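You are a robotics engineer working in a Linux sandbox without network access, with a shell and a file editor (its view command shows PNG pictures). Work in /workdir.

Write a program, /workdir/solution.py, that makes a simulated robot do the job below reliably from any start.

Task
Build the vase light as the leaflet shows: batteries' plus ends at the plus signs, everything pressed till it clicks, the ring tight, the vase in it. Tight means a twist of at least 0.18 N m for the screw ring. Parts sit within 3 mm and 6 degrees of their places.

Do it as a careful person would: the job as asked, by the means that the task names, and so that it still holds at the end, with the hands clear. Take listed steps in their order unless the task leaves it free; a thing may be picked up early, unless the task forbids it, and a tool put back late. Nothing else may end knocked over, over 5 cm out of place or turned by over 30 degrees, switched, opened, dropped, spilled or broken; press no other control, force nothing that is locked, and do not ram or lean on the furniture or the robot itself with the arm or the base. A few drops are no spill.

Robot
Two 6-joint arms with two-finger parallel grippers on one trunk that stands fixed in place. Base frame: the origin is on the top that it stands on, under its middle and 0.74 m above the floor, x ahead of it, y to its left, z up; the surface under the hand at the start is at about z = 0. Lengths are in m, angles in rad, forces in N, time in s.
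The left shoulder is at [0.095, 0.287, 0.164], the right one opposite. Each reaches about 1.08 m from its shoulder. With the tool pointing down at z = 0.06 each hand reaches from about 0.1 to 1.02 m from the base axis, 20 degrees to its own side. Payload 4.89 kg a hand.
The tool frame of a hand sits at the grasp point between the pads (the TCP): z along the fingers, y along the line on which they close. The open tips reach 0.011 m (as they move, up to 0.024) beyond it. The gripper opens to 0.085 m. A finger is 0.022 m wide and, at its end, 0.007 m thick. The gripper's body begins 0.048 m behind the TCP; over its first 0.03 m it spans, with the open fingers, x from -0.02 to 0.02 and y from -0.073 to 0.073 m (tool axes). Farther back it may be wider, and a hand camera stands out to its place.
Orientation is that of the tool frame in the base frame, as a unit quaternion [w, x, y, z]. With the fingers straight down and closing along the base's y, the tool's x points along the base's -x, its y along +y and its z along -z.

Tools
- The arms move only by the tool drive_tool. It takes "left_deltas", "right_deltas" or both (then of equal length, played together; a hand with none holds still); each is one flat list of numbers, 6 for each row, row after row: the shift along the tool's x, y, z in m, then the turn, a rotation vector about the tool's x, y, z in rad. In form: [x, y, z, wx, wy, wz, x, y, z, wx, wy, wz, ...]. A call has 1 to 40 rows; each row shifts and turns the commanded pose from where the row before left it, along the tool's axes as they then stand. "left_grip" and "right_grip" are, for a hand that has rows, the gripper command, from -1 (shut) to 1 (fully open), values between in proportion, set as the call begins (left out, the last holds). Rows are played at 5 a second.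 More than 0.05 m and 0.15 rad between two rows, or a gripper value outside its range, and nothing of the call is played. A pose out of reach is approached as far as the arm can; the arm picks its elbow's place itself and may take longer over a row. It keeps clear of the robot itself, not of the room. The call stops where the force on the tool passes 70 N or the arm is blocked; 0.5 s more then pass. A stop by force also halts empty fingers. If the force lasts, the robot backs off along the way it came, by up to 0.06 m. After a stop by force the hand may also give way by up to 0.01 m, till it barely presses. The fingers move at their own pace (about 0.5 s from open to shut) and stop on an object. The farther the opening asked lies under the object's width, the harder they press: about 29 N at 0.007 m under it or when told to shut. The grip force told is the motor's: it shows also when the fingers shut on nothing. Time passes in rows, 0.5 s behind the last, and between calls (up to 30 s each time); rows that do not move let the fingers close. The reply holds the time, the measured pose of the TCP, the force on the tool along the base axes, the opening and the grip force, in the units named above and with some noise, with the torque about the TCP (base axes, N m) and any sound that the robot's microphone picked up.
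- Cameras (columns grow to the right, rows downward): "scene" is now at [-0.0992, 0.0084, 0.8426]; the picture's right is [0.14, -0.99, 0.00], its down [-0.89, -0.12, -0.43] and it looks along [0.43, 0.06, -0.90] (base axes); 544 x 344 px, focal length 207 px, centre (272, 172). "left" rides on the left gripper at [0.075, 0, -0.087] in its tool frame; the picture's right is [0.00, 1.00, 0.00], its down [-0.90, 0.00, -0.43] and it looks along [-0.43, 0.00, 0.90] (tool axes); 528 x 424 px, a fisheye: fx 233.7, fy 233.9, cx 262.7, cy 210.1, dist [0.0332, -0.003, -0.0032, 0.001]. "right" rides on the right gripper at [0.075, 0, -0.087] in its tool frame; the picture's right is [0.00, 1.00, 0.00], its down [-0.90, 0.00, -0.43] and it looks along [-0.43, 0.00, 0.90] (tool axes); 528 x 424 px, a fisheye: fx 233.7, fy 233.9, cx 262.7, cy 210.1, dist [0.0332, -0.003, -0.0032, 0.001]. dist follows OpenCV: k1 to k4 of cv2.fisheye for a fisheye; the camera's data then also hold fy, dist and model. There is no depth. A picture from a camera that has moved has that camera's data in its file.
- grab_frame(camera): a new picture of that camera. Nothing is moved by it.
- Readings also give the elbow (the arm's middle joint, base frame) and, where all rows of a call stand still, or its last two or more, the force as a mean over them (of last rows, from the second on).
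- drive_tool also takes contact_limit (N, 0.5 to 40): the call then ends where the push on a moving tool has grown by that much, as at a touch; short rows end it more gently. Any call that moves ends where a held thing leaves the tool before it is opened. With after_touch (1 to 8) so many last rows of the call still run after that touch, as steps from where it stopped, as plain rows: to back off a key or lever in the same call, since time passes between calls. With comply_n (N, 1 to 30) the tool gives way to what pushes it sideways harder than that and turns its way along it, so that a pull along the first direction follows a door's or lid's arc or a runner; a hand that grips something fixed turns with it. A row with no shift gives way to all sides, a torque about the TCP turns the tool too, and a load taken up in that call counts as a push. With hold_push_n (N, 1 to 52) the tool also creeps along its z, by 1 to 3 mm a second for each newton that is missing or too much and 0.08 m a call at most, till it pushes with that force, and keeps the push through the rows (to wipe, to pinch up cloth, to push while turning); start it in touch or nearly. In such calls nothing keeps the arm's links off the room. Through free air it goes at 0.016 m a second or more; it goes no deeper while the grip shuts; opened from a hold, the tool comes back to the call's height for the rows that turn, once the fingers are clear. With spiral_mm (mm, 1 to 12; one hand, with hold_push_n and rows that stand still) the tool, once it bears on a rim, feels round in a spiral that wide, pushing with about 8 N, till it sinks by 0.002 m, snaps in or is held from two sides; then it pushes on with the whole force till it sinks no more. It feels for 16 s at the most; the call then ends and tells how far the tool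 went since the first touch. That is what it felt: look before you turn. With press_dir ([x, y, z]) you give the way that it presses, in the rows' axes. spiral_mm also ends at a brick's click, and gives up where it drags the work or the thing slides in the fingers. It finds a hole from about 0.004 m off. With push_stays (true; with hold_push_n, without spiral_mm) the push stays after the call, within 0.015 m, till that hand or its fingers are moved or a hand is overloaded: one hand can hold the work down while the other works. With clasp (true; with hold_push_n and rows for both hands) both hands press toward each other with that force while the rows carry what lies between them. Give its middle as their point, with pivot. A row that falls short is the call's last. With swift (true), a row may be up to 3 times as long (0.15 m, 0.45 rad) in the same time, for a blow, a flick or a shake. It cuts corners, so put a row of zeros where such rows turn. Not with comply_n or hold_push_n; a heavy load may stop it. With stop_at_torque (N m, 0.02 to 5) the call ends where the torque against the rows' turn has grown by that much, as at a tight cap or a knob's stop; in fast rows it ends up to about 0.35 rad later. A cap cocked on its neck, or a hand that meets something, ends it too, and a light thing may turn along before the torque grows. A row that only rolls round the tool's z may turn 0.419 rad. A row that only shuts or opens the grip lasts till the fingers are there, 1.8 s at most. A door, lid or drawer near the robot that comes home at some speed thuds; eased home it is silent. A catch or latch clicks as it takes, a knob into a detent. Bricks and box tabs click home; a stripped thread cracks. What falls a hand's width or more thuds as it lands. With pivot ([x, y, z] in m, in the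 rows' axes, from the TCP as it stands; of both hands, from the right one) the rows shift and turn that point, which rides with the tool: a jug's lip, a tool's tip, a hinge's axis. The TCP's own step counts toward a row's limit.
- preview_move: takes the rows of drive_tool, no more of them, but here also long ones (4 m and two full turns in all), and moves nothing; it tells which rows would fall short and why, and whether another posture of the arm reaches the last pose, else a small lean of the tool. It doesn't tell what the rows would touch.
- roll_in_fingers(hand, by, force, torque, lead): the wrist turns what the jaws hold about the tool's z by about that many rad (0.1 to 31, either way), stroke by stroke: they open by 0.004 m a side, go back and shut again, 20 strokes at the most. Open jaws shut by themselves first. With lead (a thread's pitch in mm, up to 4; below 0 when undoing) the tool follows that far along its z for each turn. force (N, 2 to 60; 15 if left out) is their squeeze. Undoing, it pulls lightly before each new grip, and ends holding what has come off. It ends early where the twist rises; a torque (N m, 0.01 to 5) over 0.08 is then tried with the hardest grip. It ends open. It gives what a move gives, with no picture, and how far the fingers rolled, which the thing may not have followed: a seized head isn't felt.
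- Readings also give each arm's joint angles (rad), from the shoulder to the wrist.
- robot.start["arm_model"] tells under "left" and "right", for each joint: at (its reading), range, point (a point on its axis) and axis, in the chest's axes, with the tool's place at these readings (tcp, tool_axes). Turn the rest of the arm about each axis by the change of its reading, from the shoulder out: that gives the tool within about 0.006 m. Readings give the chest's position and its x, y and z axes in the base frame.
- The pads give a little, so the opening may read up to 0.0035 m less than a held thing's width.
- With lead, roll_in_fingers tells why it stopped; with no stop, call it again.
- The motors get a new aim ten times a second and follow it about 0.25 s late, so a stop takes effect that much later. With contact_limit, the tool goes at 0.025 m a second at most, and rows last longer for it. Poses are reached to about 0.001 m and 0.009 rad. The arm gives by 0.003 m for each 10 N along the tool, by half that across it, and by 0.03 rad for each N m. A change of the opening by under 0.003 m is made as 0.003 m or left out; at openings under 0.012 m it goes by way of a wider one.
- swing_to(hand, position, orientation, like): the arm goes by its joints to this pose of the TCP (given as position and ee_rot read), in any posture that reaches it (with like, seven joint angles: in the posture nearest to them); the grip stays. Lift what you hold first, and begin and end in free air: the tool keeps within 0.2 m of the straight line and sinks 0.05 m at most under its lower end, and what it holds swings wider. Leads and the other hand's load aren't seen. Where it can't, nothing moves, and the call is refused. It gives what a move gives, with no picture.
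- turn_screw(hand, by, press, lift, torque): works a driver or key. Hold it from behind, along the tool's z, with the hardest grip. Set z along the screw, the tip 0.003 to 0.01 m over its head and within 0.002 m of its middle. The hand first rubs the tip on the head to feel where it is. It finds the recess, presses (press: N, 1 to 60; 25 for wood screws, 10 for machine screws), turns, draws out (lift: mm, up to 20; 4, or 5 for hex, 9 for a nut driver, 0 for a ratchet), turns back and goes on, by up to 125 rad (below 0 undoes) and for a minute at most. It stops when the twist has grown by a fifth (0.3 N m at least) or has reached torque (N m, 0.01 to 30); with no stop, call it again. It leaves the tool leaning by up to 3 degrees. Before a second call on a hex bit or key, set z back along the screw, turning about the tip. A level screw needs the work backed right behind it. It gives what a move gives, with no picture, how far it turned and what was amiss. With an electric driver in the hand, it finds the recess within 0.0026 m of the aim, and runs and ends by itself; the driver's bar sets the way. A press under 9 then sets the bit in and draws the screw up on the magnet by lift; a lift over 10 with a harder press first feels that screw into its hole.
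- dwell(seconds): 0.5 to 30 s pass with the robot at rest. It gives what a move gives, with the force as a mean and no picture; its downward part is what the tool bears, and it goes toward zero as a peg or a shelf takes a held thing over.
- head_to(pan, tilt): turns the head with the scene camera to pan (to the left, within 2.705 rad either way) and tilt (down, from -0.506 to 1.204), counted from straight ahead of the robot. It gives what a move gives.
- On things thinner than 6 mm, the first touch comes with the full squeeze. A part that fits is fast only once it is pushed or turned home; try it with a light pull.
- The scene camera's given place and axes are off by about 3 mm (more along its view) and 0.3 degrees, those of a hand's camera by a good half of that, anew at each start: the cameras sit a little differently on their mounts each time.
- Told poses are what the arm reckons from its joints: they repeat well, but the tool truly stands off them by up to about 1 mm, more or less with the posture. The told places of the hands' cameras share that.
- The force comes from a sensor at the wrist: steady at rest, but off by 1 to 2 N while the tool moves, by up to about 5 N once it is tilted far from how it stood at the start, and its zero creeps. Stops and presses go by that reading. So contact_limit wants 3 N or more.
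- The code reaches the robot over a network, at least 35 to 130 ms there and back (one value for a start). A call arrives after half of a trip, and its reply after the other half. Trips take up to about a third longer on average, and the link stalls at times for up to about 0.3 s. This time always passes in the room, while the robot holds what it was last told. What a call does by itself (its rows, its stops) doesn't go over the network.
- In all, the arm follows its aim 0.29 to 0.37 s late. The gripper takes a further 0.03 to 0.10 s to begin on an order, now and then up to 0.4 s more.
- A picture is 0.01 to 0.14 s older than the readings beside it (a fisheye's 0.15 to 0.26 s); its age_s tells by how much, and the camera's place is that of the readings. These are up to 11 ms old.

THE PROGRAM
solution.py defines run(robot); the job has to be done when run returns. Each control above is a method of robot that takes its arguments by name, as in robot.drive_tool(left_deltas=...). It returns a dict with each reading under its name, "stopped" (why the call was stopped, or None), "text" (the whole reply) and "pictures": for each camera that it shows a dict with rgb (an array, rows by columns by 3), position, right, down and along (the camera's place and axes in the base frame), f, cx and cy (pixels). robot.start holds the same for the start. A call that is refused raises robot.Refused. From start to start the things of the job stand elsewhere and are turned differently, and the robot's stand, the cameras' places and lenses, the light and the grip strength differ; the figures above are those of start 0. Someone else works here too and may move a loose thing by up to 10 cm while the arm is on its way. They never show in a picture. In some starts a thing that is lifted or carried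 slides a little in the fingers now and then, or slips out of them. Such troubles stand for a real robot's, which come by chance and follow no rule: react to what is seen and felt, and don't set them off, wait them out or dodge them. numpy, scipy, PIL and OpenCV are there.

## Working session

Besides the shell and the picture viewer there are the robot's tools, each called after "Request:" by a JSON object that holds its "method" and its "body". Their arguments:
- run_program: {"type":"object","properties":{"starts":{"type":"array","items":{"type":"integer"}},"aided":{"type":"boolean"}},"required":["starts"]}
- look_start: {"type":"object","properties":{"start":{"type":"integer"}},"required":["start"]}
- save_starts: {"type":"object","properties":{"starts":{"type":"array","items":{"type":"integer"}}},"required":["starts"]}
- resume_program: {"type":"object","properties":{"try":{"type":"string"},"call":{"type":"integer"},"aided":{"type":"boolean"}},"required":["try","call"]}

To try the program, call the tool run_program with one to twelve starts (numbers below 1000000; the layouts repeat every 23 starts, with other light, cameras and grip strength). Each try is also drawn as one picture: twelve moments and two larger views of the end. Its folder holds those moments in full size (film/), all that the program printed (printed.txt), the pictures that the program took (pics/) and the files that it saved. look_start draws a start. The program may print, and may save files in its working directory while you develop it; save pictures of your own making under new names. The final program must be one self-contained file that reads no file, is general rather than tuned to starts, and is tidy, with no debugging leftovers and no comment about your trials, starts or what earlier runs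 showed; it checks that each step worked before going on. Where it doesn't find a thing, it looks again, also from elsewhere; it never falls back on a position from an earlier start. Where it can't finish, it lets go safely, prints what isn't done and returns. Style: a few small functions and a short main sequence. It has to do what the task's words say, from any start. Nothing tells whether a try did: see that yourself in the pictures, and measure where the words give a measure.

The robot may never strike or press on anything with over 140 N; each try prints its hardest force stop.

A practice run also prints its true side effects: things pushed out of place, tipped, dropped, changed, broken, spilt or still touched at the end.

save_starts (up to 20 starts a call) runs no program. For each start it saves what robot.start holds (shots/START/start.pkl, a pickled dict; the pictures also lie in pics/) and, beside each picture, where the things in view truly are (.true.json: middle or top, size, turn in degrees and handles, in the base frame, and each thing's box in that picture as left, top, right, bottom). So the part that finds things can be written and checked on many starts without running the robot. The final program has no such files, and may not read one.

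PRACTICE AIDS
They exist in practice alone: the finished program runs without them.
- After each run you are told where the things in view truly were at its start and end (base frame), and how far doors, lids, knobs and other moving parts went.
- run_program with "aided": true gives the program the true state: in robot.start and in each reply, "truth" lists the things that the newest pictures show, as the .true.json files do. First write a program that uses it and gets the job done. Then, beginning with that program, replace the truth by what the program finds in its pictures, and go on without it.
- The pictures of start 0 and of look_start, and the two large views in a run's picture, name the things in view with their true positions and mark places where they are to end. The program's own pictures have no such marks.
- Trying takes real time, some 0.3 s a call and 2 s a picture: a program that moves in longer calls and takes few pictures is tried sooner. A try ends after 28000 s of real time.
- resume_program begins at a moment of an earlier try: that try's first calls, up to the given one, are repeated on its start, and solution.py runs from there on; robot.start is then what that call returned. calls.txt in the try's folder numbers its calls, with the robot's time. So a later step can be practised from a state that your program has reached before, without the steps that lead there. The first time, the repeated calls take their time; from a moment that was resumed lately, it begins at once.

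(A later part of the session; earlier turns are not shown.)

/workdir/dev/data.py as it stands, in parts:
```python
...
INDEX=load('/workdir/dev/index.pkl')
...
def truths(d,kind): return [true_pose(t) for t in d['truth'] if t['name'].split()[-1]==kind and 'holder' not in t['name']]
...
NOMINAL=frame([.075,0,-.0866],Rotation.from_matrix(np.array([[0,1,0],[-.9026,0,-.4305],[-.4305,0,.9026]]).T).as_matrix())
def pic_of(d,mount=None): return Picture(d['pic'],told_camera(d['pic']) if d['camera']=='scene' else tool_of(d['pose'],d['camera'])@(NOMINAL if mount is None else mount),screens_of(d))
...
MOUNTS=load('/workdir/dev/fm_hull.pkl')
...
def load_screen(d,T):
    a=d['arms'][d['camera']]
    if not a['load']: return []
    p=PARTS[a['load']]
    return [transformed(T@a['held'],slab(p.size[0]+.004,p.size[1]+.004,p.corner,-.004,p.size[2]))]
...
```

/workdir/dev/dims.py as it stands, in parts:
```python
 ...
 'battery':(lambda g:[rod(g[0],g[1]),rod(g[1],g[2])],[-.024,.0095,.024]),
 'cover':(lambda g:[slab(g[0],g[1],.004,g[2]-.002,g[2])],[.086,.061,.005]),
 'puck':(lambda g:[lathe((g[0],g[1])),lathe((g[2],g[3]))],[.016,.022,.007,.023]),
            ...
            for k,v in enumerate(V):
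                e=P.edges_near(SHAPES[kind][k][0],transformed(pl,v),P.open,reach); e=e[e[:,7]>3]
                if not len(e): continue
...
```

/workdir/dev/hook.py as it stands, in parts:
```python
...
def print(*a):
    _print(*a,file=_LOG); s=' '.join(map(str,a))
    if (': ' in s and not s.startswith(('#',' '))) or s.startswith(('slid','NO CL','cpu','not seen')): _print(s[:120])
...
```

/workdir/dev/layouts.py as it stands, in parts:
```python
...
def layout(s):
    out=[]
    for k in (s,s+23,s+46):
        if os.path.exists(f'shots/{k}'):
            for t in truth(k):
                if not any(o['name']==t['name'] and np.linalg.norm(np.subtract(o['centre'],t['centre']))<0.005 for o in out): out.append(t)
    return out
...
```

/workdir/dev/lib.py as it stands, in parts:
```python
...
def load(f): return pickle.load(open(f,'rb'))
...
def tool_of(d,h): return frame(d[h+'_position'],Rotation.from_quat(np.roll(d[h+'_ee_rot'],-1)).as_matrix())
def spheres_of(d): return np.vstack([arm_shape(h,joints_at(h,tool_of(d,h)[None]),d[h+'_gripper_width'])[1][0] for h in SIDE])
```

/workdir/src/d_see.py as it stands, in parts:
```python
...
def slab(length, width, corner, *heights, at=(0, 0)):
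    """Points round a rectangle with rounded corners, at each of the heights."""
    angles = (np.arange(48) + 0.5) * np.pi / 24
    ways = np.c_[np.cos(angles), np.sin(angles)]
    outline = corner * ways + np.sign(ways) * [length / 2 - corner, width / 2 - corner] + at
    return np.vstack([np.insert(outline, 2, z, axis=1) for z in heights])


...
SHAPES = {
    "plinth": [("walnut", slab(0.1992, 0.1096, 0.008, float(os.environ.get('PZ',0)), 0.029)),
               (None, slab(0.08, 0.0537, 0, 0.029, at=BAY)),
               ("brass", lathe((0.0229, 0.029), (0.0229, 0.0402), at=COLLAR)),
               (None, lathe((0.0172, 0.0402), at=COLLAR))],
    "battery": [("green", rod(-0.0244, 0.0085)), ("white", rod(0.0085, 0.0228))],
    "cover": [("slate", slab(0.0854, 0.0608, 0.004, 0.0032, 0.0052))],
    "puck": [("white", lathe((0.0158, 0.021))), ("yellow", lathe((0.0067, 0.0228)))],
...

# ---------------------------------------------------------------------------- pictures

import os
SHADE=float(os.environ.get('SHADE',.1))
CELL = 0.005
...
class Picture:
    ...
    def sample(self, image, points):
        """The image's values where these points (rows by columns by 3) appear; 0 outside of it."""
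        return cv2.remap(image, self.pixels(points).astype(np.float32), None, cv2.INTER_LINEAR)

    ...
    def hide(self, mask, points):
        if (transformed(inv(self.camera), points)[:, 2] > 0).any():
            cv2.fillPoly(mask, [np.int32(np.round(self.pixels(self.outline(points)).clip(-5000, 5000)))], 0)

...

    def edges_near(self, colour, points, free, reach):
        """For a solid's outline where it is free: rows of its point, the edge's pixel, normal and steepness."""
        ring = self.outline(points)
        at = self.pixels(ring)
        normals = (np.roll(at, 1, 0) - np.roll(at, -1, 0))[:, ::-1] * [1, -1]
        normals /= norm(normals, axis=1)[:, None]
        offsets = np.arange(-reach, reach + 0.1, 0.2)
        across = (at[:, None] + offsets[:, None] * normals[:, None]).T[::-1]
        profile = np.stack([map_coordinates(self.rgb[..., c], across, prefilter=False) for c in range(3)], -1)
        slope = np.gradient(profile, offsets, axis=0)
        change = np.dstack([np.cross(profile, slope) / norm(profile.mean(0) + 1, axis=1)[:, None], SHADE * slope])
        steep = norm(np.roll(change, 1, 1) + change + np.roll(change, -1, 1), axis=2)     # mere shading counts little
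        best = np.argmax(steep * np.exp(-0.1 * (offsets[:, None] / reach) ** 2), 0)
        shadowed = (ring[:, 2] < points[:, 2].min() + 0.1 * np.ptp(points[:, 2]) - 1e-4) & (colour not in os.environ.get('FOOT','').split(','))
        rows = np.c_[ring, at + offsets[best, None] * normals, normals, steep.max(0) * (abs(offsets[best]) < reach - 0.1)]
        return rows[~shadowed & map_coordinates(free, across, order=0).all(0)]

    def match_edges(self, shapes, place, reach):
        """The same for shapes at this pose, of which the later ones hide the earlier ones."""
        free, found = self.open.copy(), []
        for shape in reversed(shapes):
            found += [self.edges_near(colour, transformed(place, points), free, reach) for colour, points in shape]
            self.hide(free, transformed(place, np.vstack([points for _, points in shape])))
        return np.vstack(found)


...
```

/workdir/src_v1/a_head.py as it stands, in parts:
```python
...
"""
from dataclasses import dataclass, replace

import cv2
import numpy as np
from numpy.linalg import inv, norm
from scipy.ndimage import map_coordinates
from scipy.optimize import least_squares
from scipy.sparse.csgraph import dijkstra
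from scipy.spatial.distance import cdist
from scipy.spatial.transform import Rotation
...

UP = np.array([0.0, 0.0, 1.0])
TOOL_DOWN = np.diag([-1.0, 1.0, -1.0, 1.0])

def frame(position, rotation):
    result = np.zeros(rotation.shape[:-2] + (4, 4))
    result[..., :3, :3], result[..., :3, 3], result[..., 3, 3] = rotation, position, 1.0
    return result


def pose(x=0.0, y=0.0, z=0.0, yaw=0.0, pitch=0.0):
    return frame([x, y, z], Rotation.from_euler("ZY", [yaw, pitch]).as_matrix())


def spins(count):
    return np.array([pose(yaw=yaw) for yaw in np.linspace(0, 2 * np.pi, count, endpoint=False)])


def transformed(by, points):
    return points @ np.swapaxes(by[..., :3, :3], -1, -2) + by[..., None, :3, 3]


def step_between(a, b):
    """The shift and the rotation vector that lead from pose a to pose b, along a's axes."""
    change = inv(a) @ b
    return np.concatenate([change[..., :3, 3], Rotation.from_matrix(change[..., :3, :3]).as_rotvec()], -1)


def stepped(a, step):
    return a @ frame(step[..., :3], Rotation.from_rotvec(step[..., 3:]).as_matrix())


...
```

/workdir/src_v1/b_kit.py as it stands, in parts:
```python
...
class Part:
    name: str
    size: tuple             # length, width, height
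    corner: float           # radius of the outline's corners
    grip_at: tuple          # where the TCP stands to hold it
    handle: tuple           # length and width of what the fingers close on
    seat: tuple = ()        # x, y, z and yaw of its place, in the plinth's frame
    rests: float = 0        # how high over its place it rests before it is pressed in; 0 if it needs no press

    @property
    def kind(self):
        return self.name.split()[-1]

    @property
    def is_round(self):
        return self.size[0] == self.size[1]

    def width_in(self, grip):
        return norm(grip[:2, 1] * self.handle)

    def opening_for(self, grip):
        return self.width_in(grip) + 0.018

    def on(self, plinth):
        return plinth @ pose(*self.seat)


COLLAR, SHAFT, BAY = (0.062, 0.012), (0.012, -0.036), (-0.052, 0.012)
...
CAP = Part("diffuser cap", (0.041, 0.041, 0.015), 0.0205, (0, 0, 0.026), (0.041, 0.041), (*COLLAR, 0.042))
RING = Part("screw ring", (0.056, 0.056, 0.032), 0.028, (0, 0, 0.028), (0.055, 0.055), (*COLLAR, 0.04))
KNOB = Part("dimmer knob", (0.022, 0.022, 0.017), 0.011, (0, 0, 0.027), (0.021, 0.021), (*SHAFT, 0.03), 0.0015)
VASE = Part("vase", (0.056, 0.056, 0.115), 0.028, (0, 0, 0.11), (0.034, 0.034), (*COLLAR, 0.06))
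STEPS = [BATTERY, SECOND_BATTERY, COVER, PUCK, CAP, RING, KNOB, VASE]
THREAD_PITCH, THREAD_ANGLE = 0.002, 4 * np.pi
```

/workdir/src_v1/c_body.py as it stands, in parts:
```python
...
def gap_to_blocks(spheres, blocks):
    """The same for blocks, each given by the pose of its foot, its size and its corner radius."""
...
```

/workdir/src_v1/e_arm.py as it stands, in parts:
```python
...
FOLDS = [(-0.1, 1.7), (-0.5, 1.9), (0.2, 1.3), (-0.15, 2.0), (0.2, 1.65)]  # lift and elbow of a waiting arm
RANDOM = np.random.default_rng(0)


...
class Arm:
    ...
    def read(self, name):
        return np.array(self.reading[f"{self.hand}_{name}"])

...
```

```bash
cd /workdir && python3 - <<'EOF'
s=open('src/d_see.py').read()
s=s.replace('''(ring[:, 2] < points[:, 2].min() + 0.1 * np.ptp(points[:, 2]) - 1e-4) & (colour not in os.environ.get('FOOT','').split(','))''','''ring[:, 2] < points[:, 2].min() + 0.1 * np.ptp(points[:, 2]) - 1e-4''')
s=s.replace("float(os.environ.get('PZ',0))","0.0").replace("def edges_near(self, colour, points,","def edges_near(self, points,").replace("self.edges_near(colour, transformed(place, points), free, reach) for colour, points","self.edges_near(transformed(place, points), free, reach) for _, points")
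s=s.replace("slab(0.0854, 0.0608, 0.004, 0.0032, 0.0052)","slab(0.0854, 0.0608, 0.004, 0.0052)")
s=s.replace('''

# ---------------------------------------------------------------------------- pictures
''','''

def marks_of(shapes):
    """For each colour, points that show it from above; the last entry is for the table round about."""
    solids = [solid for shape in shapes for solid in shape]
    body = solids[0][1]
    margin = 0.004 + 0.35 * body[:, 2].max()
    spots = RANDOM.uniform(-1, 1, (20000, 2)) * (abs(np.vstack([points for _, points in solids])[:, :2]).max(0) + 2 * margin)
    inside = np.array([-(np.insert(spots, 2, 1, axis=1) @ ConvexHull(points[:, :2]).equations.T).max(1) for _, points in solids])
    marks = [(colour, np.insert(spots[(inside[k] > 0.0015) & (inside[k + 1:] < -0.0005).all(0)][:40], 2, np.percentile(points[:, 2], 75), axis=1))
             for k, (colour, points) in enumerate(solids) if colour]
    marks.append(("wood", np.insert(spots[abs(inside.max(0) + margin) < 0.001][:40], 2, body[:, 2].max() / 2, axis=1)))
    return [(colour, points) for colour, points in marks if len(points) > 10]


# ---------------------------------------------------------------------------- pictures
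''')
open('src/d_see.py','w').write(s)
s=open('src/a_head.py').read()
s=s.replace("from scipy.optimize import least_squares\n","").replace("from scipy.spatial.distance","from scipy.spatial import ConvexHull\nfrom scipy.spatial.distance")
open('src/a_head.py','w').write(s)
s=open('dev/dims.py').read()
s=s.replace("P.edges_near(SHAPES[kind][k][0],transformed","P.edges_near(transformed").replace("e[:,7]>3","e[:,7]>1.5").replace("g[2]-.002,g[2]","g[2]"); open('dev/dims.py','w').write(s)
EOF
for s in 0.1 0.25; do echo $s; SHADE=$s python3 dev/ev.py | grep -v "seated\|hover" | cut -c1-125; done
cat > dev/cols.py <<'EOF'
from data import *
import collections
MK={k:marks_of([SHAPES[k]]) for k in SHAPES}; G=collections.defaultdict(list)
for r in INDEX[::2]:
    if (r['run'],r['camera']) not in MOUNTS: continue
    d=load(r['f']); P=pic_of(d,MOUNTS[r['run'],r['camera']]); T=tool_of(d['pose'],d['camera'])
    for s in load_screen(d,T): P.hide(P.open,s)
    for k in SHAPES:
        for t in truths(d,k):
            if t[2,3]>.012 or k=='plinth' and len(d['fitted'])>2: continue
            v=P.camera[:3,3]-t[:3,3]
            if norm(v[:2])>v[2]*.9: continue
            for c,p in MK[k]:
                w=transformed(t,p)[None]; ok=P.sample(P.open,w)[0]>.99
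                if ok.mean()>.8: G[k,c].append(P.sample(P.colour,w)[0][ok])
pickle.dump(dict(G),open('/tmp/cols.pkl','wb'))
for k,v in G.items():
    a=np.vstack(v); m=np.array([np.median(x,0) for x in v]); print(k,len(v),'p5',np.percentile(a,5,0),'p50',np.median(a,0),'p95',np.percentile(a,95,0),'| med range',m.min(0),m.max(0))
EOF
python3 dev/cols.py
```

```text
0.1
plinth  near   n 65 med [-0.23 -0.03  0.24  0.38] sd [0.58 0.45 0.89 5.97] max [ 2.   1.2  3.4 21.8] sup [0.68 0.74 0.83]
battery near   n 29 med [0.23 0.04 0.   8.01] sd [0.45 0.47 0.02 9.43] max [ 1.   1.1  0.1 31.8] sup [0.67 0.72 0.85]
battery hand   n 55 med [-0.26 -0.03  0.66  0.  ] sd [0.58 0.26 0.56 0.  ] max [1.8 0.6 1.8 0. ] sup [0.79 0.92 1.  ]
cover   near   n 20 med [-0.36 -0.24  0.   -2.62] sd [0.44 0.52 0.04 8.15] max [ 0.9  0.9  0.1 19.9] sup [0.66 0.71 1.  ]
cover   hand   n 22 med [-0.07 -0.07  0.77  0.  ] sd [0.54 0.45 0.4  0.  ] max [1.2 1.1 1.4 0. ] sup [0.81 0.82 0.9 ]
puck    near   n 13 med [ 0.11 -0.17  0.   -0.  ] sd [0.36 0.45 0.   0.  ] max [0.6 0.8 0.  0. ] sup [0.98 0.99 1.  ]
puck    hand   n 22 med [ 0.83 -0.06 -0.93 -0.  ] sd [0.92 0.35 0.95 0.  ] max [2.4 1.  2.2 0. ] sup [0.86 0.97 1.  ]
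cap     near   n 10 med [-0.2 -0.1  0.   0. ] sd [0.34 0.41 0.   0.  ] max [0.8 0.8 0.  0. ] sup [0.97 0.97 1.  ]
cap     hand   n 28 med [-0.26 -0.05  0.4  -0.  ] sd [0.16 0.25 0.54 0.  ] max [0.5 0.6 1.8 0. ] sup [0.88 1.   1.  ]
ring    near   n 15 med [-0.02  0.04  0.    0.  ] sd [0.58 0.37 0.04 0.  ] max [1.3 0.8 0.2 0. ] sup [0.69 0.76 0.88]
ring    hand   n 16 med [ 0.3  -0.2  -0.03 -0.  ] sd [0.61 0.28 1.28 0.  ] max [1.5 0.7 4.6 0. ] sup [0.63 0.69 0.76]
knob    near   n  9 med [-0.06  0.16  0.    0.  ] sd [0.6  0.35 0.   0.  ] max [1.1 0.7 0.  0. ] sup [1. 1. 1.]
knob    hand   n 22 med [-0.03 -0.02  0.28 -0.  ] sd [0.31 0.14 0.73 0.  ] max [0.8 0.4 1.3 0. ] sup [0.1  0.55 0.55]
vase    near   n  8 med [-0.11 -0.03  0.    0.  ] sd [0.44 0.44 0.   0.  ] max [0.8 0.8 0.  0. ] sup [0.66 0.67 0.74]
vase    hand   n 16 med [-0.36  0.15 -0.03 -0.  ] sd [0.49 0.32 0.8  0.  ] max [1.3 0.8 1.3 0. ] sup [0.54 0.57 0.75]
0.25
plinth  near   n 65 med [-0.13 -0.04  0.16  0.7 ] sd [0.54 0.44 0.93 6.35] max [ 1.5  1.   3.4 23.8] sup [0.73 0.77 0.84]
battery near   n 29 med [0.22 0.26 0.   3.36] sd [0.46 0.52 0.02 7.37] max [ 1.   1.2  0.1 20. ] sup [0.87 0.89 0.95]
battery hand   n 55 med [-0.33 -0.03  0.63  0.  ] sd [0.63 0.26 0.58 0.  ] max [1.8 0.5 1.6 0. ] sup [0.79 0.92 1.  ]
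cover   near   n 20 med [-0.34 -0.27  0.   -1.72] sd [0.62 0.44 0.05 6.74] max [ 1.1  0.9  0.2 18.6] sup [0.69 0.7  1.  ]
cover   hand   n 22 med [ 0.16 -0.04  0.63  0.  ] sd [0.42 0.46 0.4  0.  ] max [1.1 1.  1.2 0. ] sup [0.7  0.81 0.9 ]
puck    near   n 13 med [ 0.25 -0.19 -0.   -0.  ] sd [0.36 0.46 0.   0.  ] max [0.5 0.9 0.  0. ] sup [0.81 0.88 0.98]
puck    hand   n 22 med [ 0.8  -0.08 -0.91 -0.  ] sd [1.05 0.35 1.09 0.  ] max [2.8 1.  2.7 0. ] sup [0.85 0.92 1.  ]
cap     near   n 10 med [-0.14 -0.1   0.    0.  ] sd [0.34 0.41 0.   0.  ] max [0.7 0.8 0.  0. ] sup [0.97 0.97 1.  ]
cap     hand   n 28 med [-0.28 -0.04  0.41 -0.  ] sd [0.18 0.24 0.53 0.  ] max [0.5 0.6 1.8 0. ] sup [0.84 1.   1.  ]
ring    near   n 15 med [-0.05  0.02  0.    0.  ] sd [0.58 0.38 0.04 0.  ] max [1.2 0.8 0.2 0. ] sup [0.86 0.89 0.93]
ring    hand   n 16 med [ 0.15 -0.16  0.19 -0.  ] sd [1.3  0.27 1.77 0.  ] max [3.1 0.7 5.  0. ] sup [0.64 0.68 0.77]
knob    near   n  9 med [-0.04  0.18  0.    0.  ] sd [0.6  0.36 0.   0.  ] max [1.1 0.7 0.  0. ] sup [1. 1. 1.]
knob    hand   n 22 med [ 0.01 -0.03  0.3  -0.  ] sd [0.3  0.16 0.72 0.  ] max [0.8 0.4 1.4 0. ] sup [0.1  0.55 0.55]
vase    near   n  8 med [-0.21 -0.06  0.    0.  ] sd [0.32 0.42 0.   0.  ] max [0.6 0.8 0.  0. ] sup [0.62 0.65 0.75]
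vase    hand   n 16 med [-0.08  0.13 -0.43 -0.  ] sd [0.5  0.36 0.64 0.  ] max [0.9 0.8 1.7 0. ] sup [0.6  0.7  0.76]
('plinth', 'walnut') 102 p5 [-0.79  0.01 -0.17] p50 [-0.56  0.07 -0.11] p95 [-0.34  0.12 -0.05] | med range [-0.85  0.   -0.18] [-0.35  0.11 -0.06]
('plinth', 'brass') 102 p5 [-0.56  0.05  0.41] p50 [-0.25  0.1   0.67] p95 [0.13 0.14 0.87] | med range [-0.48  0.02  0.37] [0.2  0.14 0.88]
('plinth', 'wood') 85 p5 [-0.47 -0.02 -0.03] p50 [-0.11  0.   -0.  ] p95 [0.02 0.02 0.04] | med range [-0.31 -0.01 -0.02] [-0.04  0.02  0.01]
('cover', 'slate') 52 p5 [-1.25 -0.2  -0.35] p50 [-0.95 -0.17 -0.31] p95 [-0.64 -0.1  -0.2 ] | med range [-1.13 -0.2  -0.34] [-0.54 -0.12 -0.23]
('cover', 'wood') 41 p5 [-0.43 -0.02 -0.04] p50 [-0.1  -0.   -0.01] p95 [0.01 0.02 0.02] | med range [-0.18 -0.02 -0.03] [-0.05  0.01  0.  ]
('puck', 'white') 74 p5 [ 0.22 -0.16 -0.28] p50 [ 0.4  -0.14 -0.25] p95 [ 0.51 -0.09 -0.08] | med range [ 0.3  -0.16 -0.28] [ 0.6  -0.11 -0.19]
('puck', 'yellow') 78 p5 [ 0.25 -0.05  0.16] p50 [0.34 0.01 0.69] p95 [0.43 0.03 1.11] | med range [ 0.22 -0.06  0.14] [0.54 0.04 1.19]
('puck', 'wood') 71 p5 [-0.28 -0.02 -0.04] p50 [-0.06 -0.   -0.01] p95 [0.06 0.02 0.03] | med range [-0.15 -0.02 -0.03] [0.02 0.01 0.01]
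('cap', 'white') 80 p5 [ 0.34 -0.17 -0.3 ] p50 [ 0.43 -0.16 -0.28] p95 [ 0.53 -0.13 -0.23] | med range [ 0.36 -0.17 -0.3 ] [ 0.57 -0.13 -0.22]
('cap', 'wood') 72 p5 [-0.27 -0.03 -0.07] p50 [-0.11 -0.   -0.  ] p95 [0.02 0.02 0.03] | med range [-0.19 -0.03 -0.07] [-0.03  0.01  0.01]
('ring', 'brass') 55 p5 [-1.11  0.05  0.43] p50 [-0.4   0.13  0.84] p95 [0.19 0.26 1.39] | med range [-0.62  0.1   0.64] [-0.06  0.17  1.13]
('ring', 'wood') 55 p5 [-0.28 -0.02 -0.03] p50 [-0.06  0.   -0.  ] p95 [0.08 0.03 0.13] | med range [-0.15 -0.01 -0.01] [0.04 0.02 0.02]
('knob', 'cream') 90 p5 [-0.02 -0.13 -0.22] p50 [ 0.25 -0.11 -0.17] p95 [ 0.43 -0.07 -0.11] | med range [ 0.13 -0.13 -0.22] [ 0.37 -0.08 -0.12]
('knob', 'wood') 87 p5 [-0.3  -0.02 -0.02] p50 [-0.06  0.    0.  ] p95 [0.04 0.02 0.03] | med range [-0.14 -0.01 -0.01] [0.03 0.01 0.02]
('vase', 'orange') 50 p5 [-0.35 -0.   -0.06] p50 [-0.06  0.33  0.36] p95 [0.25 0.51 1.01] | med range [-0.35  0.08  0.02] [0.16 0.48 0.79]
('vase', 'wood') 41 p5 [-0.2  -0.03 -0.03] p50 [ 0.01  0.   -0.  ] p95 [0.1  0.03 0.04] | med range [-0.04 -0.01 -0.01] [0.04 0.01 0.02]
('battery', 'green') 270 p5 [-1.28 -0.99 -0.34] p50 [-0.73 -0.33 -0.07] p95 [-0.31 -0.15  0.07] | med range [-1.29 -1.04 -0.35] [-0.12 -0.13  0.09]
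('battery', 'white') 262 p5 [-1.18 -0.21 -0.35] p50 [-0.6  -0.17 -0.29] p95 [ 0.5  -0.05 -0.21] | med range [-1.27 -0.22 -0.36] [ 0.5  -0.1  -0.18]
('battery', 'wood') 216 p5 [-1.19 -0.2  -0.34] p50 [-0.73 -0.1  -0.24] p95 [0.08 0.05 0.04] | med range [-1.13 -0.21 -0.35] [0.08 0.02 0.02]
```

```bash
cd /workdir && cat > src/d_see.py <<'EOF'

# ---------------------------------------------------------------------------- how things look

# The middle and the spread of each colour, as logarithms of brightness, red/green and green/blue over the table's.
COLOURS = {"wood": ((-0.1, 0.0, 0.0), (0.3, 0.035, 0.05)),
           "walnut": ((-0.56, 0.07, -0.11), (0.25, 0.04, 0.045)),
           "slate": ((-0.9, -0.17, -0.31), (0.3, 0.05, 0.07)),
           "white": ((0.35, -0.15, -0.27), (0.25, 0.04, 0.06)),
           "cream": ((0.25, -0.11, -0.17), (0.18, 0.03, 0.045)),
           "yellow": ((0.34, 0.01, 0.8), (0.2, 0.06, 0.35)),
           "brass": ((-0.35, 0.12, 0.85), (0.5, 0.07, 0.32)),
           "orange": ((-0.06, 0.38, 0.5), (0.25, 0.12, 0.35)),
           "green": ((-0.3, -0.85, -0.05), (0.5, 0.25, 0.15))}


def slab(length, width, corner, *heights, at=(0, 0)):
    """Points round a rectangle with rounded corners, at each of the heights."""
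    angles = (np.arange(48) + 0.5) * np.pi / 24
    ways = np.c_[np.cos(angles), np.sin(angles)]
    outline = corner * ways + np.sign(ways) * [length / 2 - corner, width / 2 - corner] + at
    return np.vstack([np.insert(outline, 2, z, axis=1) for z in heights])


def lathe(*profile, at=(0, 0)):
    """Points on a round body, given by pairs of radius and height."""
    return np.vstack([slab(2 * radius, 2 * radius, radius, z, at=at) for radius, z in profile])


def rod(start, end):
    """The upper half of a stretch of a battery."""
    points = transformed(pose(z=0.007, pitch=np.pi / 2), lathe((0.0069, start), (0.0069, end)))
    return points[points[:, 2] > 0.0045]


# A shape is a list of convex solids, each with its colour if it has a sure one.
SHAPES = {
    "plinth": [("walnut", slab(0.1992, 0.1096, 0.008, 0.0, 0.029)),
               (None, slab(0.08, 0.0537, 0, 0.029, at=BAY)),
               ("brass", lathe((0.0229, 0.029), (0.0229, 0.0402), at=COLLAR)),
               (None, lathe((0.0172, 0.0402), at=COLLAR))],
    "battery": [("green", rod(-0.0244, 0.0085)), ("white", rod(0.0085, 0.0228))],
    "cover": [("slate", slab(0.0854, 0.0608, 0.004, 0.0052))],
    "puck": [("white", lathe((0.0158, 0.021))), ("yellow", lathe((0.0067, 0.0228)))],
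    "cap": [("white", lathe((0.0204, 0.0), (0.0204, 0.014)))],
    "ring": [("brass", lathe((0.0272, 0.0), (0.0272, 0.0316))), (None, lathe((0.0134, 0.0225)))],
    "knob": [("cream", lathe((0.0109, 0.0), (0.0108, 0.0119), (0.0086, 0.0148)))],
    "vase": [("orange", lathe((0.019, 0.005), (0.0258, 0.025), (0.0282, 0.035), (0.0281, 0.045), (0.025, 0.06), (0.0186, 0.075)))],
}
OPEN_FINGERS = [(None, np.vstack([slab(0.0198, 0.0068, 0, -0.0261, 0.0098, at=(0, side * 0.0453)),
                                  [[0.0099, side * 0.0535, z] for z in (-0.0261, -0.0037)]])) for side in (-1, 1)]
BALL = lathe(*[(np.cos(angle), np.sin(angle)) for angle in np.linspace(-1.4, 1.4, 9)])[::3]


@cache
def looks_of(part, fitted=()):
    """The shapes of a part and of those fitted on it, and its marks: for each colour, points that show it from above."""
    shapes = [SHAPES[part.kind]] + [[(colour, transformed(pose(*other.seat), points)) for colour, points in SHAPES[other.kind]]
                                    for other in fitted if other.kind != "battery"]
    solids = [solid for shape in shapes for solid in shape]
    height = solids[0][1][:, 2].max()
    margin = 0.004 + 0.35 * height
    spots = RANDOM.uniform(-1, 1, (30000, 2)) * (np.array(part.size[:2]) / 2 + 2 * margin)
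    inside = np.array([-(np.insert(spots, 2, 1, axis=1) @ ConvexHull(points[:, :2]).equations.T).max(1) for _, points in solids])
    marks = [(colour, spots[(inside[k] > 0.0015) & (inside[k + 1:] < -0.0005).all(0)], np.percentile(points[:, 2], 75))
             for k, (colour, points) in enumerate(solids) if colour]
    marks.append(("wood", spots[abs(inside.max(0) + margin) < 0.001], height / 2))
    return shapes, [(colour, np.insert(chosen[:40], 2, z, axis=1)) for colour, chosen, z in marks if len(chosen) > 30]


# ---------------------------------------------------------------------------- pictures

CELL = 0.005
TABLE_GRID = np.stack(np.meshgrid(np.arange(-0.5, 1.1, CELL), np.arange(-1.0, 1.3, CELL), [0.0], indexing="ij"), -1)[:, :, 0]


def blurred(image, sigma):
    return cv2.GaussianBlur(image.astype(np.float32), (0, 0), sigma)


def told_camera(shot):
    return frame(shot["position"], Rotation.from_matrix(np.array([shot[k] for k in ("right", "down", "along")]).T).as_matrix())


class Picture:
    """One picture, with the camera's pose and a mask of the pixels that none of the screening solids covers."""

    def __init__(self, shot, camera, screens=()):
        self.shot, self.camera = shot, camera
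        self.rgb = blurred(shot["rgb"], 0.7)
        rows, columns = np.indices(self.rgb.shape[:2])
        self.open = np.float32(np.hypot(columns - shot["cx"], rows - shot["cy"]) < (255 if "dist" in shot else np.inf))
        for points in screens:
            self.hide(self.open, points)

    def pixels(self, points):
        x, y, z = np.moveaxis(transformed(inv(self.camera), points), -1, 0)
        shot = self.shot
        if "dist" in shot:
            angle = np.minimum(np.arctan2(np.hypot(x, y), z), 1.7)
            scale = angle * np.polyval([*shot["dist"][::-1], 1], angle ** 2) / (np.hypot(x, y) + 1e-12)
        else:
            scale = 1 / np.maximum(z, 0.01)
        return np.stack([shot["cx"] + shot["f"] * x * scale, shot["cy"] + shot.get("fy", shot["f"]) * y * scale], -1) - 0.5

    def sample(self, image, points):
        """The image's values where these points (rows by columns by 3) appear; 0 outside of it."""
        return cv2.remap(image, self.pixels(points).astype(np.float32), None, cv2.INTER_LINEAR)

    def outline(self, points):
        """Points on a convex solid, a few pixels apart, that make its outline in this picture."""
        sights = points - self.camera[:3, 3]
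        middle = (sights / norm(sights, axis=1)[:, None]).mean(0)
        flat = sights @ np.linalg.svd(middle[None])[2][1:].T / np.maximum(sights @ middle, 1e-4)[:, None]
        hull = cv2.convexHull(np.float32(flat), returnPoints=False)[:, 0]
        corners = points[np.append(hull, hull[0])]
        along = np.append(0, np.cumsum(norm(np.diff(self.pixels(corners), axis=0), axis=1)))
        stops = np.linspace(0, along[-1], int(np.clip(along[-1] / 3, 16, 300)), endpoint=False)
        return np.stack([np.interp(stops, along, axis) for axis in corners.T], -1)

    def hide(self, mask, points):
        if (transformed(inv(self.camera), points)[:, 2] > 0).any():
            cv2.fillPoly(mask, [np.int32(np.round(self.pixels(self.outline(points)).clip(-5000, 5000)))], 0)

    @cached_property
    def shows(self):
        """For each colour, how well each pixel agrees with it; light and cast are taken from the bare table nearby."""
        red, green, blue = np.log(blurred(self.shot["rgb"], 1.0) + 4).transpose(2, 0, 1)
        colour = np.dstack([(red + green) / 2, red - green, green - blue])
        below = self.sample(colour * self.open[..., None], TABLE_GRID[110:200, 100:380]).reshape(-1, 3)
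        warm = below[(below[:, 1] > 0.03) & (below[:, 2] > 0.15)]
        local = typical = np.median(warm[warm[:, 0] > np.percentile(warm[:, 0], 70) - 0.4], axis=0)
        for spread in ([0.6, 0.1, 0.13], [0.35, 0.08, 0.11]):
            wood = (norm((colour - local) / spread, axis=2) < 1) * self.open
            small = cv2.resize(np.dstack([colour, self.open]) * wood[..., None], None, fx=0.125, fy=0.125, interpolation=cv2.INTER_AREA)
            small = blurred(small, 2.5) + 0.05 * blurred(small, 8) + 1e-4 * np.append(typical, 1)
            local = cv2.resize(small[..., :3] / small[..., 3:], wood.shape[::-1])
        return {name: np.float32(1 / (1 + (norm((colour - local - middle) / spread, axis=2) / 2) ** 6))
                for name, (middle, spread) in COLOURS.items()}

    def map_of(self, colour, height=0.0):
        return self.sample(self.shows[colour] * self.open, TABLE_GRID + height * UP)

    def likeness(self, marks, places):
        """How well the picture agrees with the marks at each of these poses, from 0 to 1; what is hidden counts half."""
        scores = []
        for colour, points in marks:
            image = np.dstack([self.shows[colour] * self.open, self.open])
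            shown, free = np.vstack([self.sample(image, transformed(some, points)).mean(1)
                                     for some in np.array_split(places, len(places) // 20000 + 1)]).T
            scores.append((shown + 0.04) / (free + 0.08))
        return np.prod(scores, 0) ** (1 / len(marks))

    def in_view(self, marks, place):
        return self.sample(self.open, transformed(place, np.vstack([points for _, points in marks]))[None]).mean()

    def edges_near(self, points, free, reach):
        """For a solid's outline where it is free: rows of its point, the edge's pixel, normal and steepness."""
        ring = self.outline(points)
        at = self.pixels(ring)
        normals = (np.roll(at, 1, 0) - np.roll(at, -1, 0))[:, ::-1] * [1, -1]
        normals /= norm(normals, axis=1)[:, None] + 1e-9
        offsets = np.arange(-reach, reach + 0.1, 0.2)
        across = (at[:, None] + offsets[:, None] * normals[:, None]).T[::-1]
        profile = np.stack([map_coordinates(self.rgb[..., c], across, prefilter=False) for c in range(3)], -1)
        slope = np.gradient(profile, offsets, axis=0)
        change = np.dstack([np.cross(profile, slope) / norm(profile.mean(0) + 1, axis=1)[:, None], 0.2 * slope])
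        steep = norm(np.roll(change, 1, 1) + change + np.roll(change, -1, 1), axis=2)   # hue counts, shading hardly
        best = offsets[np.argmax(steep * np.exp(-0.1 * (offsets[:, None] / reach) ** 2), 0)]
        at_foot = ring[:, 2] < points[:, 2].min() + 0.1 * np.ptp(points[:, 2]) - 1e-4   # where its shadow blurs the edge
        rows = np.c_[ring, at + best[:, None] * normals, normals, steep.max(0) * (abs(best) < reach - 0.1)]
        return rows[~at_foot & map_coordinates(free, across, order=0).all(0)]

    def match_edges(self, shapes, place, reach):
        """The same for shapes at this pose, of which the later ones hide the earlier ones."""
        free, found = self.open.copy(), []
        for shape in reversed(shapes):
            found += [self.edges_near(transformed(place, points), free, reach) for _, points in shape]
            self.hide(free, transformed(place, np.vstack([points for _, points in shape])))
        return np.vstack(found)

    def fit(self, shapes, place, give):
        """Steps the pose, each way by about give, till the outlines lie on edges; also gives the share that then does."""
        ways = np.diag(give)[np.array(give) > 0]
        values, unit = np.zeros(len(ways)), np.eye(len(ways))
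        for reach in (7, 4, 2):
            matched_at = stepped(place, values @ ways)
            edges = self.match_edges(shapes, matched_at, reach)
            is_edge = edges[:, 7] > 2

            def misses(values):
                points = transformed(stepped(place, values @ ways) @ inv(matched_at), edges[:, :3])
                return ((self.pixels(points) - edges[:, 3:5]) * edges[:, 5:7]).sum(1)

            slopes = np.array([misses(values + 0.01 * one) - misses(values) for one in unit]) / 0.01
            for _ in range(5):
                miss = misses(values)
                weighted = slopes * is_edge / (1 + (4 * miss / reach) ** 2)
                values = values - np.linalg.solve(weighted @ slopes.T + unit, weighted @ miss + values)
        return stepped(place, values @ ways), (is_edge & (abs(misses(values)) < 1)).sum() / max(len(edges), 12)


def nudges(shift, turn):
    steps = np.linspace(-1, 1, 7)
    grid = sorted(product(steps * shift, steps * shift, np.unique(steps * turn)), key=lambda step: norm(step * np.array([1, 1, 0.05])))
    return np.array([pose(x, y, yaw=yaw) for x, y, yaw in grid])


def candidates(spots, turns):
    return (frame(spots, np.tile(np.eye(3), (len(spots), 1, 1)))[:, None] @ turns).reshape(-1, 4, 4)


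def find_part(picture, part, looks, guesses):
    """The pose, at or near one of the guesses, at which the picture shows the part; None if it doesn't."""
    shapes, marks = looks
    turn = 0 if part.is_round else 0.1
    tries = guesses[picture.likeness(marks, guesses).argmax()] @ nudges(0.006, turn)
    scores = picture.likeness(marks, tries)
    if scores.max() < 0.45:
        return None
    place = tries[np.argmax(scores > scores.max() - 0.02)]
    if part.kind == "battery":  # in its holder, or on the table
        height = picture.fit(shapes, place, [0.004, 0.004, 0.004, 0, 0, turn])[0][2, 3]
        place[2, 3] = IN_HOLDER * (height > IN_HOLDER / 2)
    place, support = picture.fit(shapes, place, [0.004, 0.004, 0, 0, 0, turn])
    picture.last=(picture.likeness(marks, place[None])[0], support)
    return place if support > 0.55 and picture.likeness(marks, place[None])[0] > 0.55 else None


def search_picture(picture, part, looks, taken):
    """The same for all of the table that the camera looks down on, but for the blocks that are taken."""
    colour, points = looks[1][0]
    shown = blurred(picture.map_of(colour, points[0, 2]), 0.2 * part.size[1] / CELL)
    among_wood = blurred(picture.map_of("wood"), 0.6 * part.size[0] / CELL) > 0.2
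    steeply = norm(TABLE_GRID[..., :2] - picture.camera[:2, 3], axis=2) < 0.9 * picture.camera[2, 3]
    stride = 1 if part.is_round or part.kind == "battery" else 2
    spots = TABLE_GRID[::stride, ::stride][((shown > 0.25) & among_wood & steeply)[::stride, ::stride]]
    spots = spots[gap_to_blocks(np.insert(spots + 0.01 * UP, 3, 0, axis=1)[:, None], taken) > 0.003]
    spots[:, 2] = IN_HOLDER * (part.kind == "battery")
    return find_part(picture, part, looks, candidates(spots, spins(1 if part.is_round else 36))) if len(spots) else None


def find_table(picture):
    """The pose of the table's far left corner; x points away from the robot, y to the left."""
    wood = np.uint8(picture.map_of("wood") > 0.5)
    wood = cv2.morphologyEx(cv2.medianBlur(wood, 3), cv2.MORPH_OPEN, np.ones((9, 9), np.uint8))
    _, labels, stats, _ = cv2.connectedComponentsWithStats(wood)
    points = TABLE_GRID[(stats[labels, cv2.CC_STAT_AREA] > 800) & (wood > 0)][::5, :2]
    yaws = np.radians(np.arange(-70, 70, 0.5))
    yaw = yaws[np.argmin([np.ptp(points @ [np.cos(yaw), np.sin(yaw)]) for yaw in yaws])]
    return pose(yaw=yaw) @ pose(*(points @ pose(yaw=yaw)[:2, :2]).max(0))


def find_leaflet(picture, table):
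    """The pose of the middle of the leaflet's foot, x pointing to its back; None if it isn't seen."""
    def on_sheet(across, up):
        return transformed(LEAFLET_LEAN, np.array([[0, y, z] for y in across for z in up]))

    along = np.linspace(-0.2, 0.2, 30)
    marks = [("white", on_sheet(along, [0.01])), ("white", on_sheet([-0.203, 0.203], np.linspace(0.01, 0.2, 12))),
             ("wood", on_sheet(along, [-0.015])), ("wood", on_sheet([-0.226, 0.226], np.linspace(-0.01, 0.06, 8)))]
    at_foot = (blurred(picture.map_of("white"), 3) > 0.15) & (blurred(picture.map_of("wood"), 3) > 0.2)
    turns = np.array([frame([0, 0, 0], table[:3, :3]) @ pose(yaw=yaw) for yaw in np.linspace(-0.5, 0.5, 21)])
    tries = candidates(TABLE_GRID[::2, ::2][at_foot[::2, ::2]], turns)
    scores = picture.likeness(marks, tries)
    picture.last=scores.max()
    return tries[scores.argmax()] if scores.max() > 0.5 else None


def find_mount(shot, told):
    """The camera's true pose in the tool's frame, from where the open fingers show; also the share of them that does."""
    picture = Picture(shot, np.eye(4))
    fingers = [(colour, transformed(inv(told), points)) for colour, points in OPEN_FINGERS]
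    fits = [picture.fit([fingers], pose(0, y, z), [0.001, 0.001, 0.002, 0.002, 0.002, 0.002])
            for y, z in [(0, 0), (-0.002, 0), (0.002, 0), (0, -0.003), (0, 0.003)]]
    step, support = max(fits, key=lambda fit: fit[1])
    return told @ inv(step), support
EOF
python3 - <<'EOF'
s=open('src/a_head.py').read()
s=s.replace("from dataclasses import dataclass, replace\n","from dataclasses import dataclass, replace\nfrom functools import cache, cached_property\nfrom itertools import product\n").replace("UP = np.array","RANDOM = np.random.default_rng(0)\nUP = np.array")
open('src/a_head.py','w').write(s)
s=open('src/e_arm.py').read(); s=s.replace("RANDOM = np.random.default_rng(0)\n",""); open('src/e_arm.py','w').write(s)
s=open('src/b_kit.py').read()
s=s.replace('''    rests: float = 0        # how high over its place it rests before it is pressed in; 0 if it needs no press
''','''    rests: float = 0        # how high over its place it rests before it is pressed or screwed in
''').replace("(*COLLAR, 0.04))\nKNOB","(*COLLAR, 0.036), 0.004)\nKNOB").replace("4 * np.pi\n\n","4 * np.pi\nIN_HOLDER = 0.008   # how high the batteries lie in their holder\nLEAFLET_LEAN = pose(pitch=0.52)\n")
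open('src/b_kit.py','w').write(s)
s=open('dev/data.py').read(); s=s.replace("r[7]>3","r[7]>2"); open('dev/data.py','w').write(s)
EOF
cat > dev/evs.py <<'EOF'
from data import *
from layouts import layout
import time
E=[];SC=[];t0=time.time(); MS=[]
for k in range(60):
    d=load(f'shots/{k}/start.pkl'); P=Picture(d['pictures']['scene'],told_camera(d['pictures']['scene']),[s[:3]+BALL*(s[3]+.004) for s in spheres_of(d)]+[transformed(f,slab(*z[:2],c,0,z[2])) for f,z,c in CAMERA_POST])
    T=find_table(P); L=find_leaflet(P,T); t=[t for t in layout(k%23) if t['name']=='leaflet']; SC.append(P.last)
    if L is None: print(k,'none',P.last); continue
    if t:
        e=step_between(pose(*t[0]['centre'][:2],0,np.radians(t[0]['yaw']+90))@pose(-.0965),L)[[0,1,5]]*1000; E.append(e)
        if abs(e[:2]).max()>25: print(k,e,P.last)
    else: print(k,(inv(T)@L)[:2,3],P.last)
    if k>22 and (norm(T[:2,3]-TT[k%23][:2,3])>.04): print(k,'table',T[:2,3],TT[k%23][:2,3])
    TT=globals().setdefault('TT',{}); TT[k]=T
    for h in SIDE: m,s=find_mount(d['pictures'][h],inv(tool_of(d,h))@told_camera(d['pictures'][h])); MS.append([*step_between(NOMINAL,m)*1000,s])
print(np.mean(E,0),np.std(E,0),np.abs(E).max(0),np.percentile(SC,[0,10,50]),(time.time()-t0)/60); MS=np.array(MS); print(MS.mean(0),MS.std(0),np.sort(MS[:,6])[:8])
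print([ (TT[k][:2,3].round(2).tolist()) for k in range(23)])
EOF
python3 dev/evs.py
```

```text
Traceback (most recent call last):
  File "/workdir/dev/evs.py", line 7, in <module>
    T=find_table(P); L=find_leaflet(P,T); t=[t for t in layout(k%23) if t['name']=='leaflet']; SC.append(P.last)
  File "core", line 452, in find_table
  File "core", line 349, in map_of
  File "core", line 339, in shows
IndexError: index -1 is out of bounds for axis 0 with size 0
```

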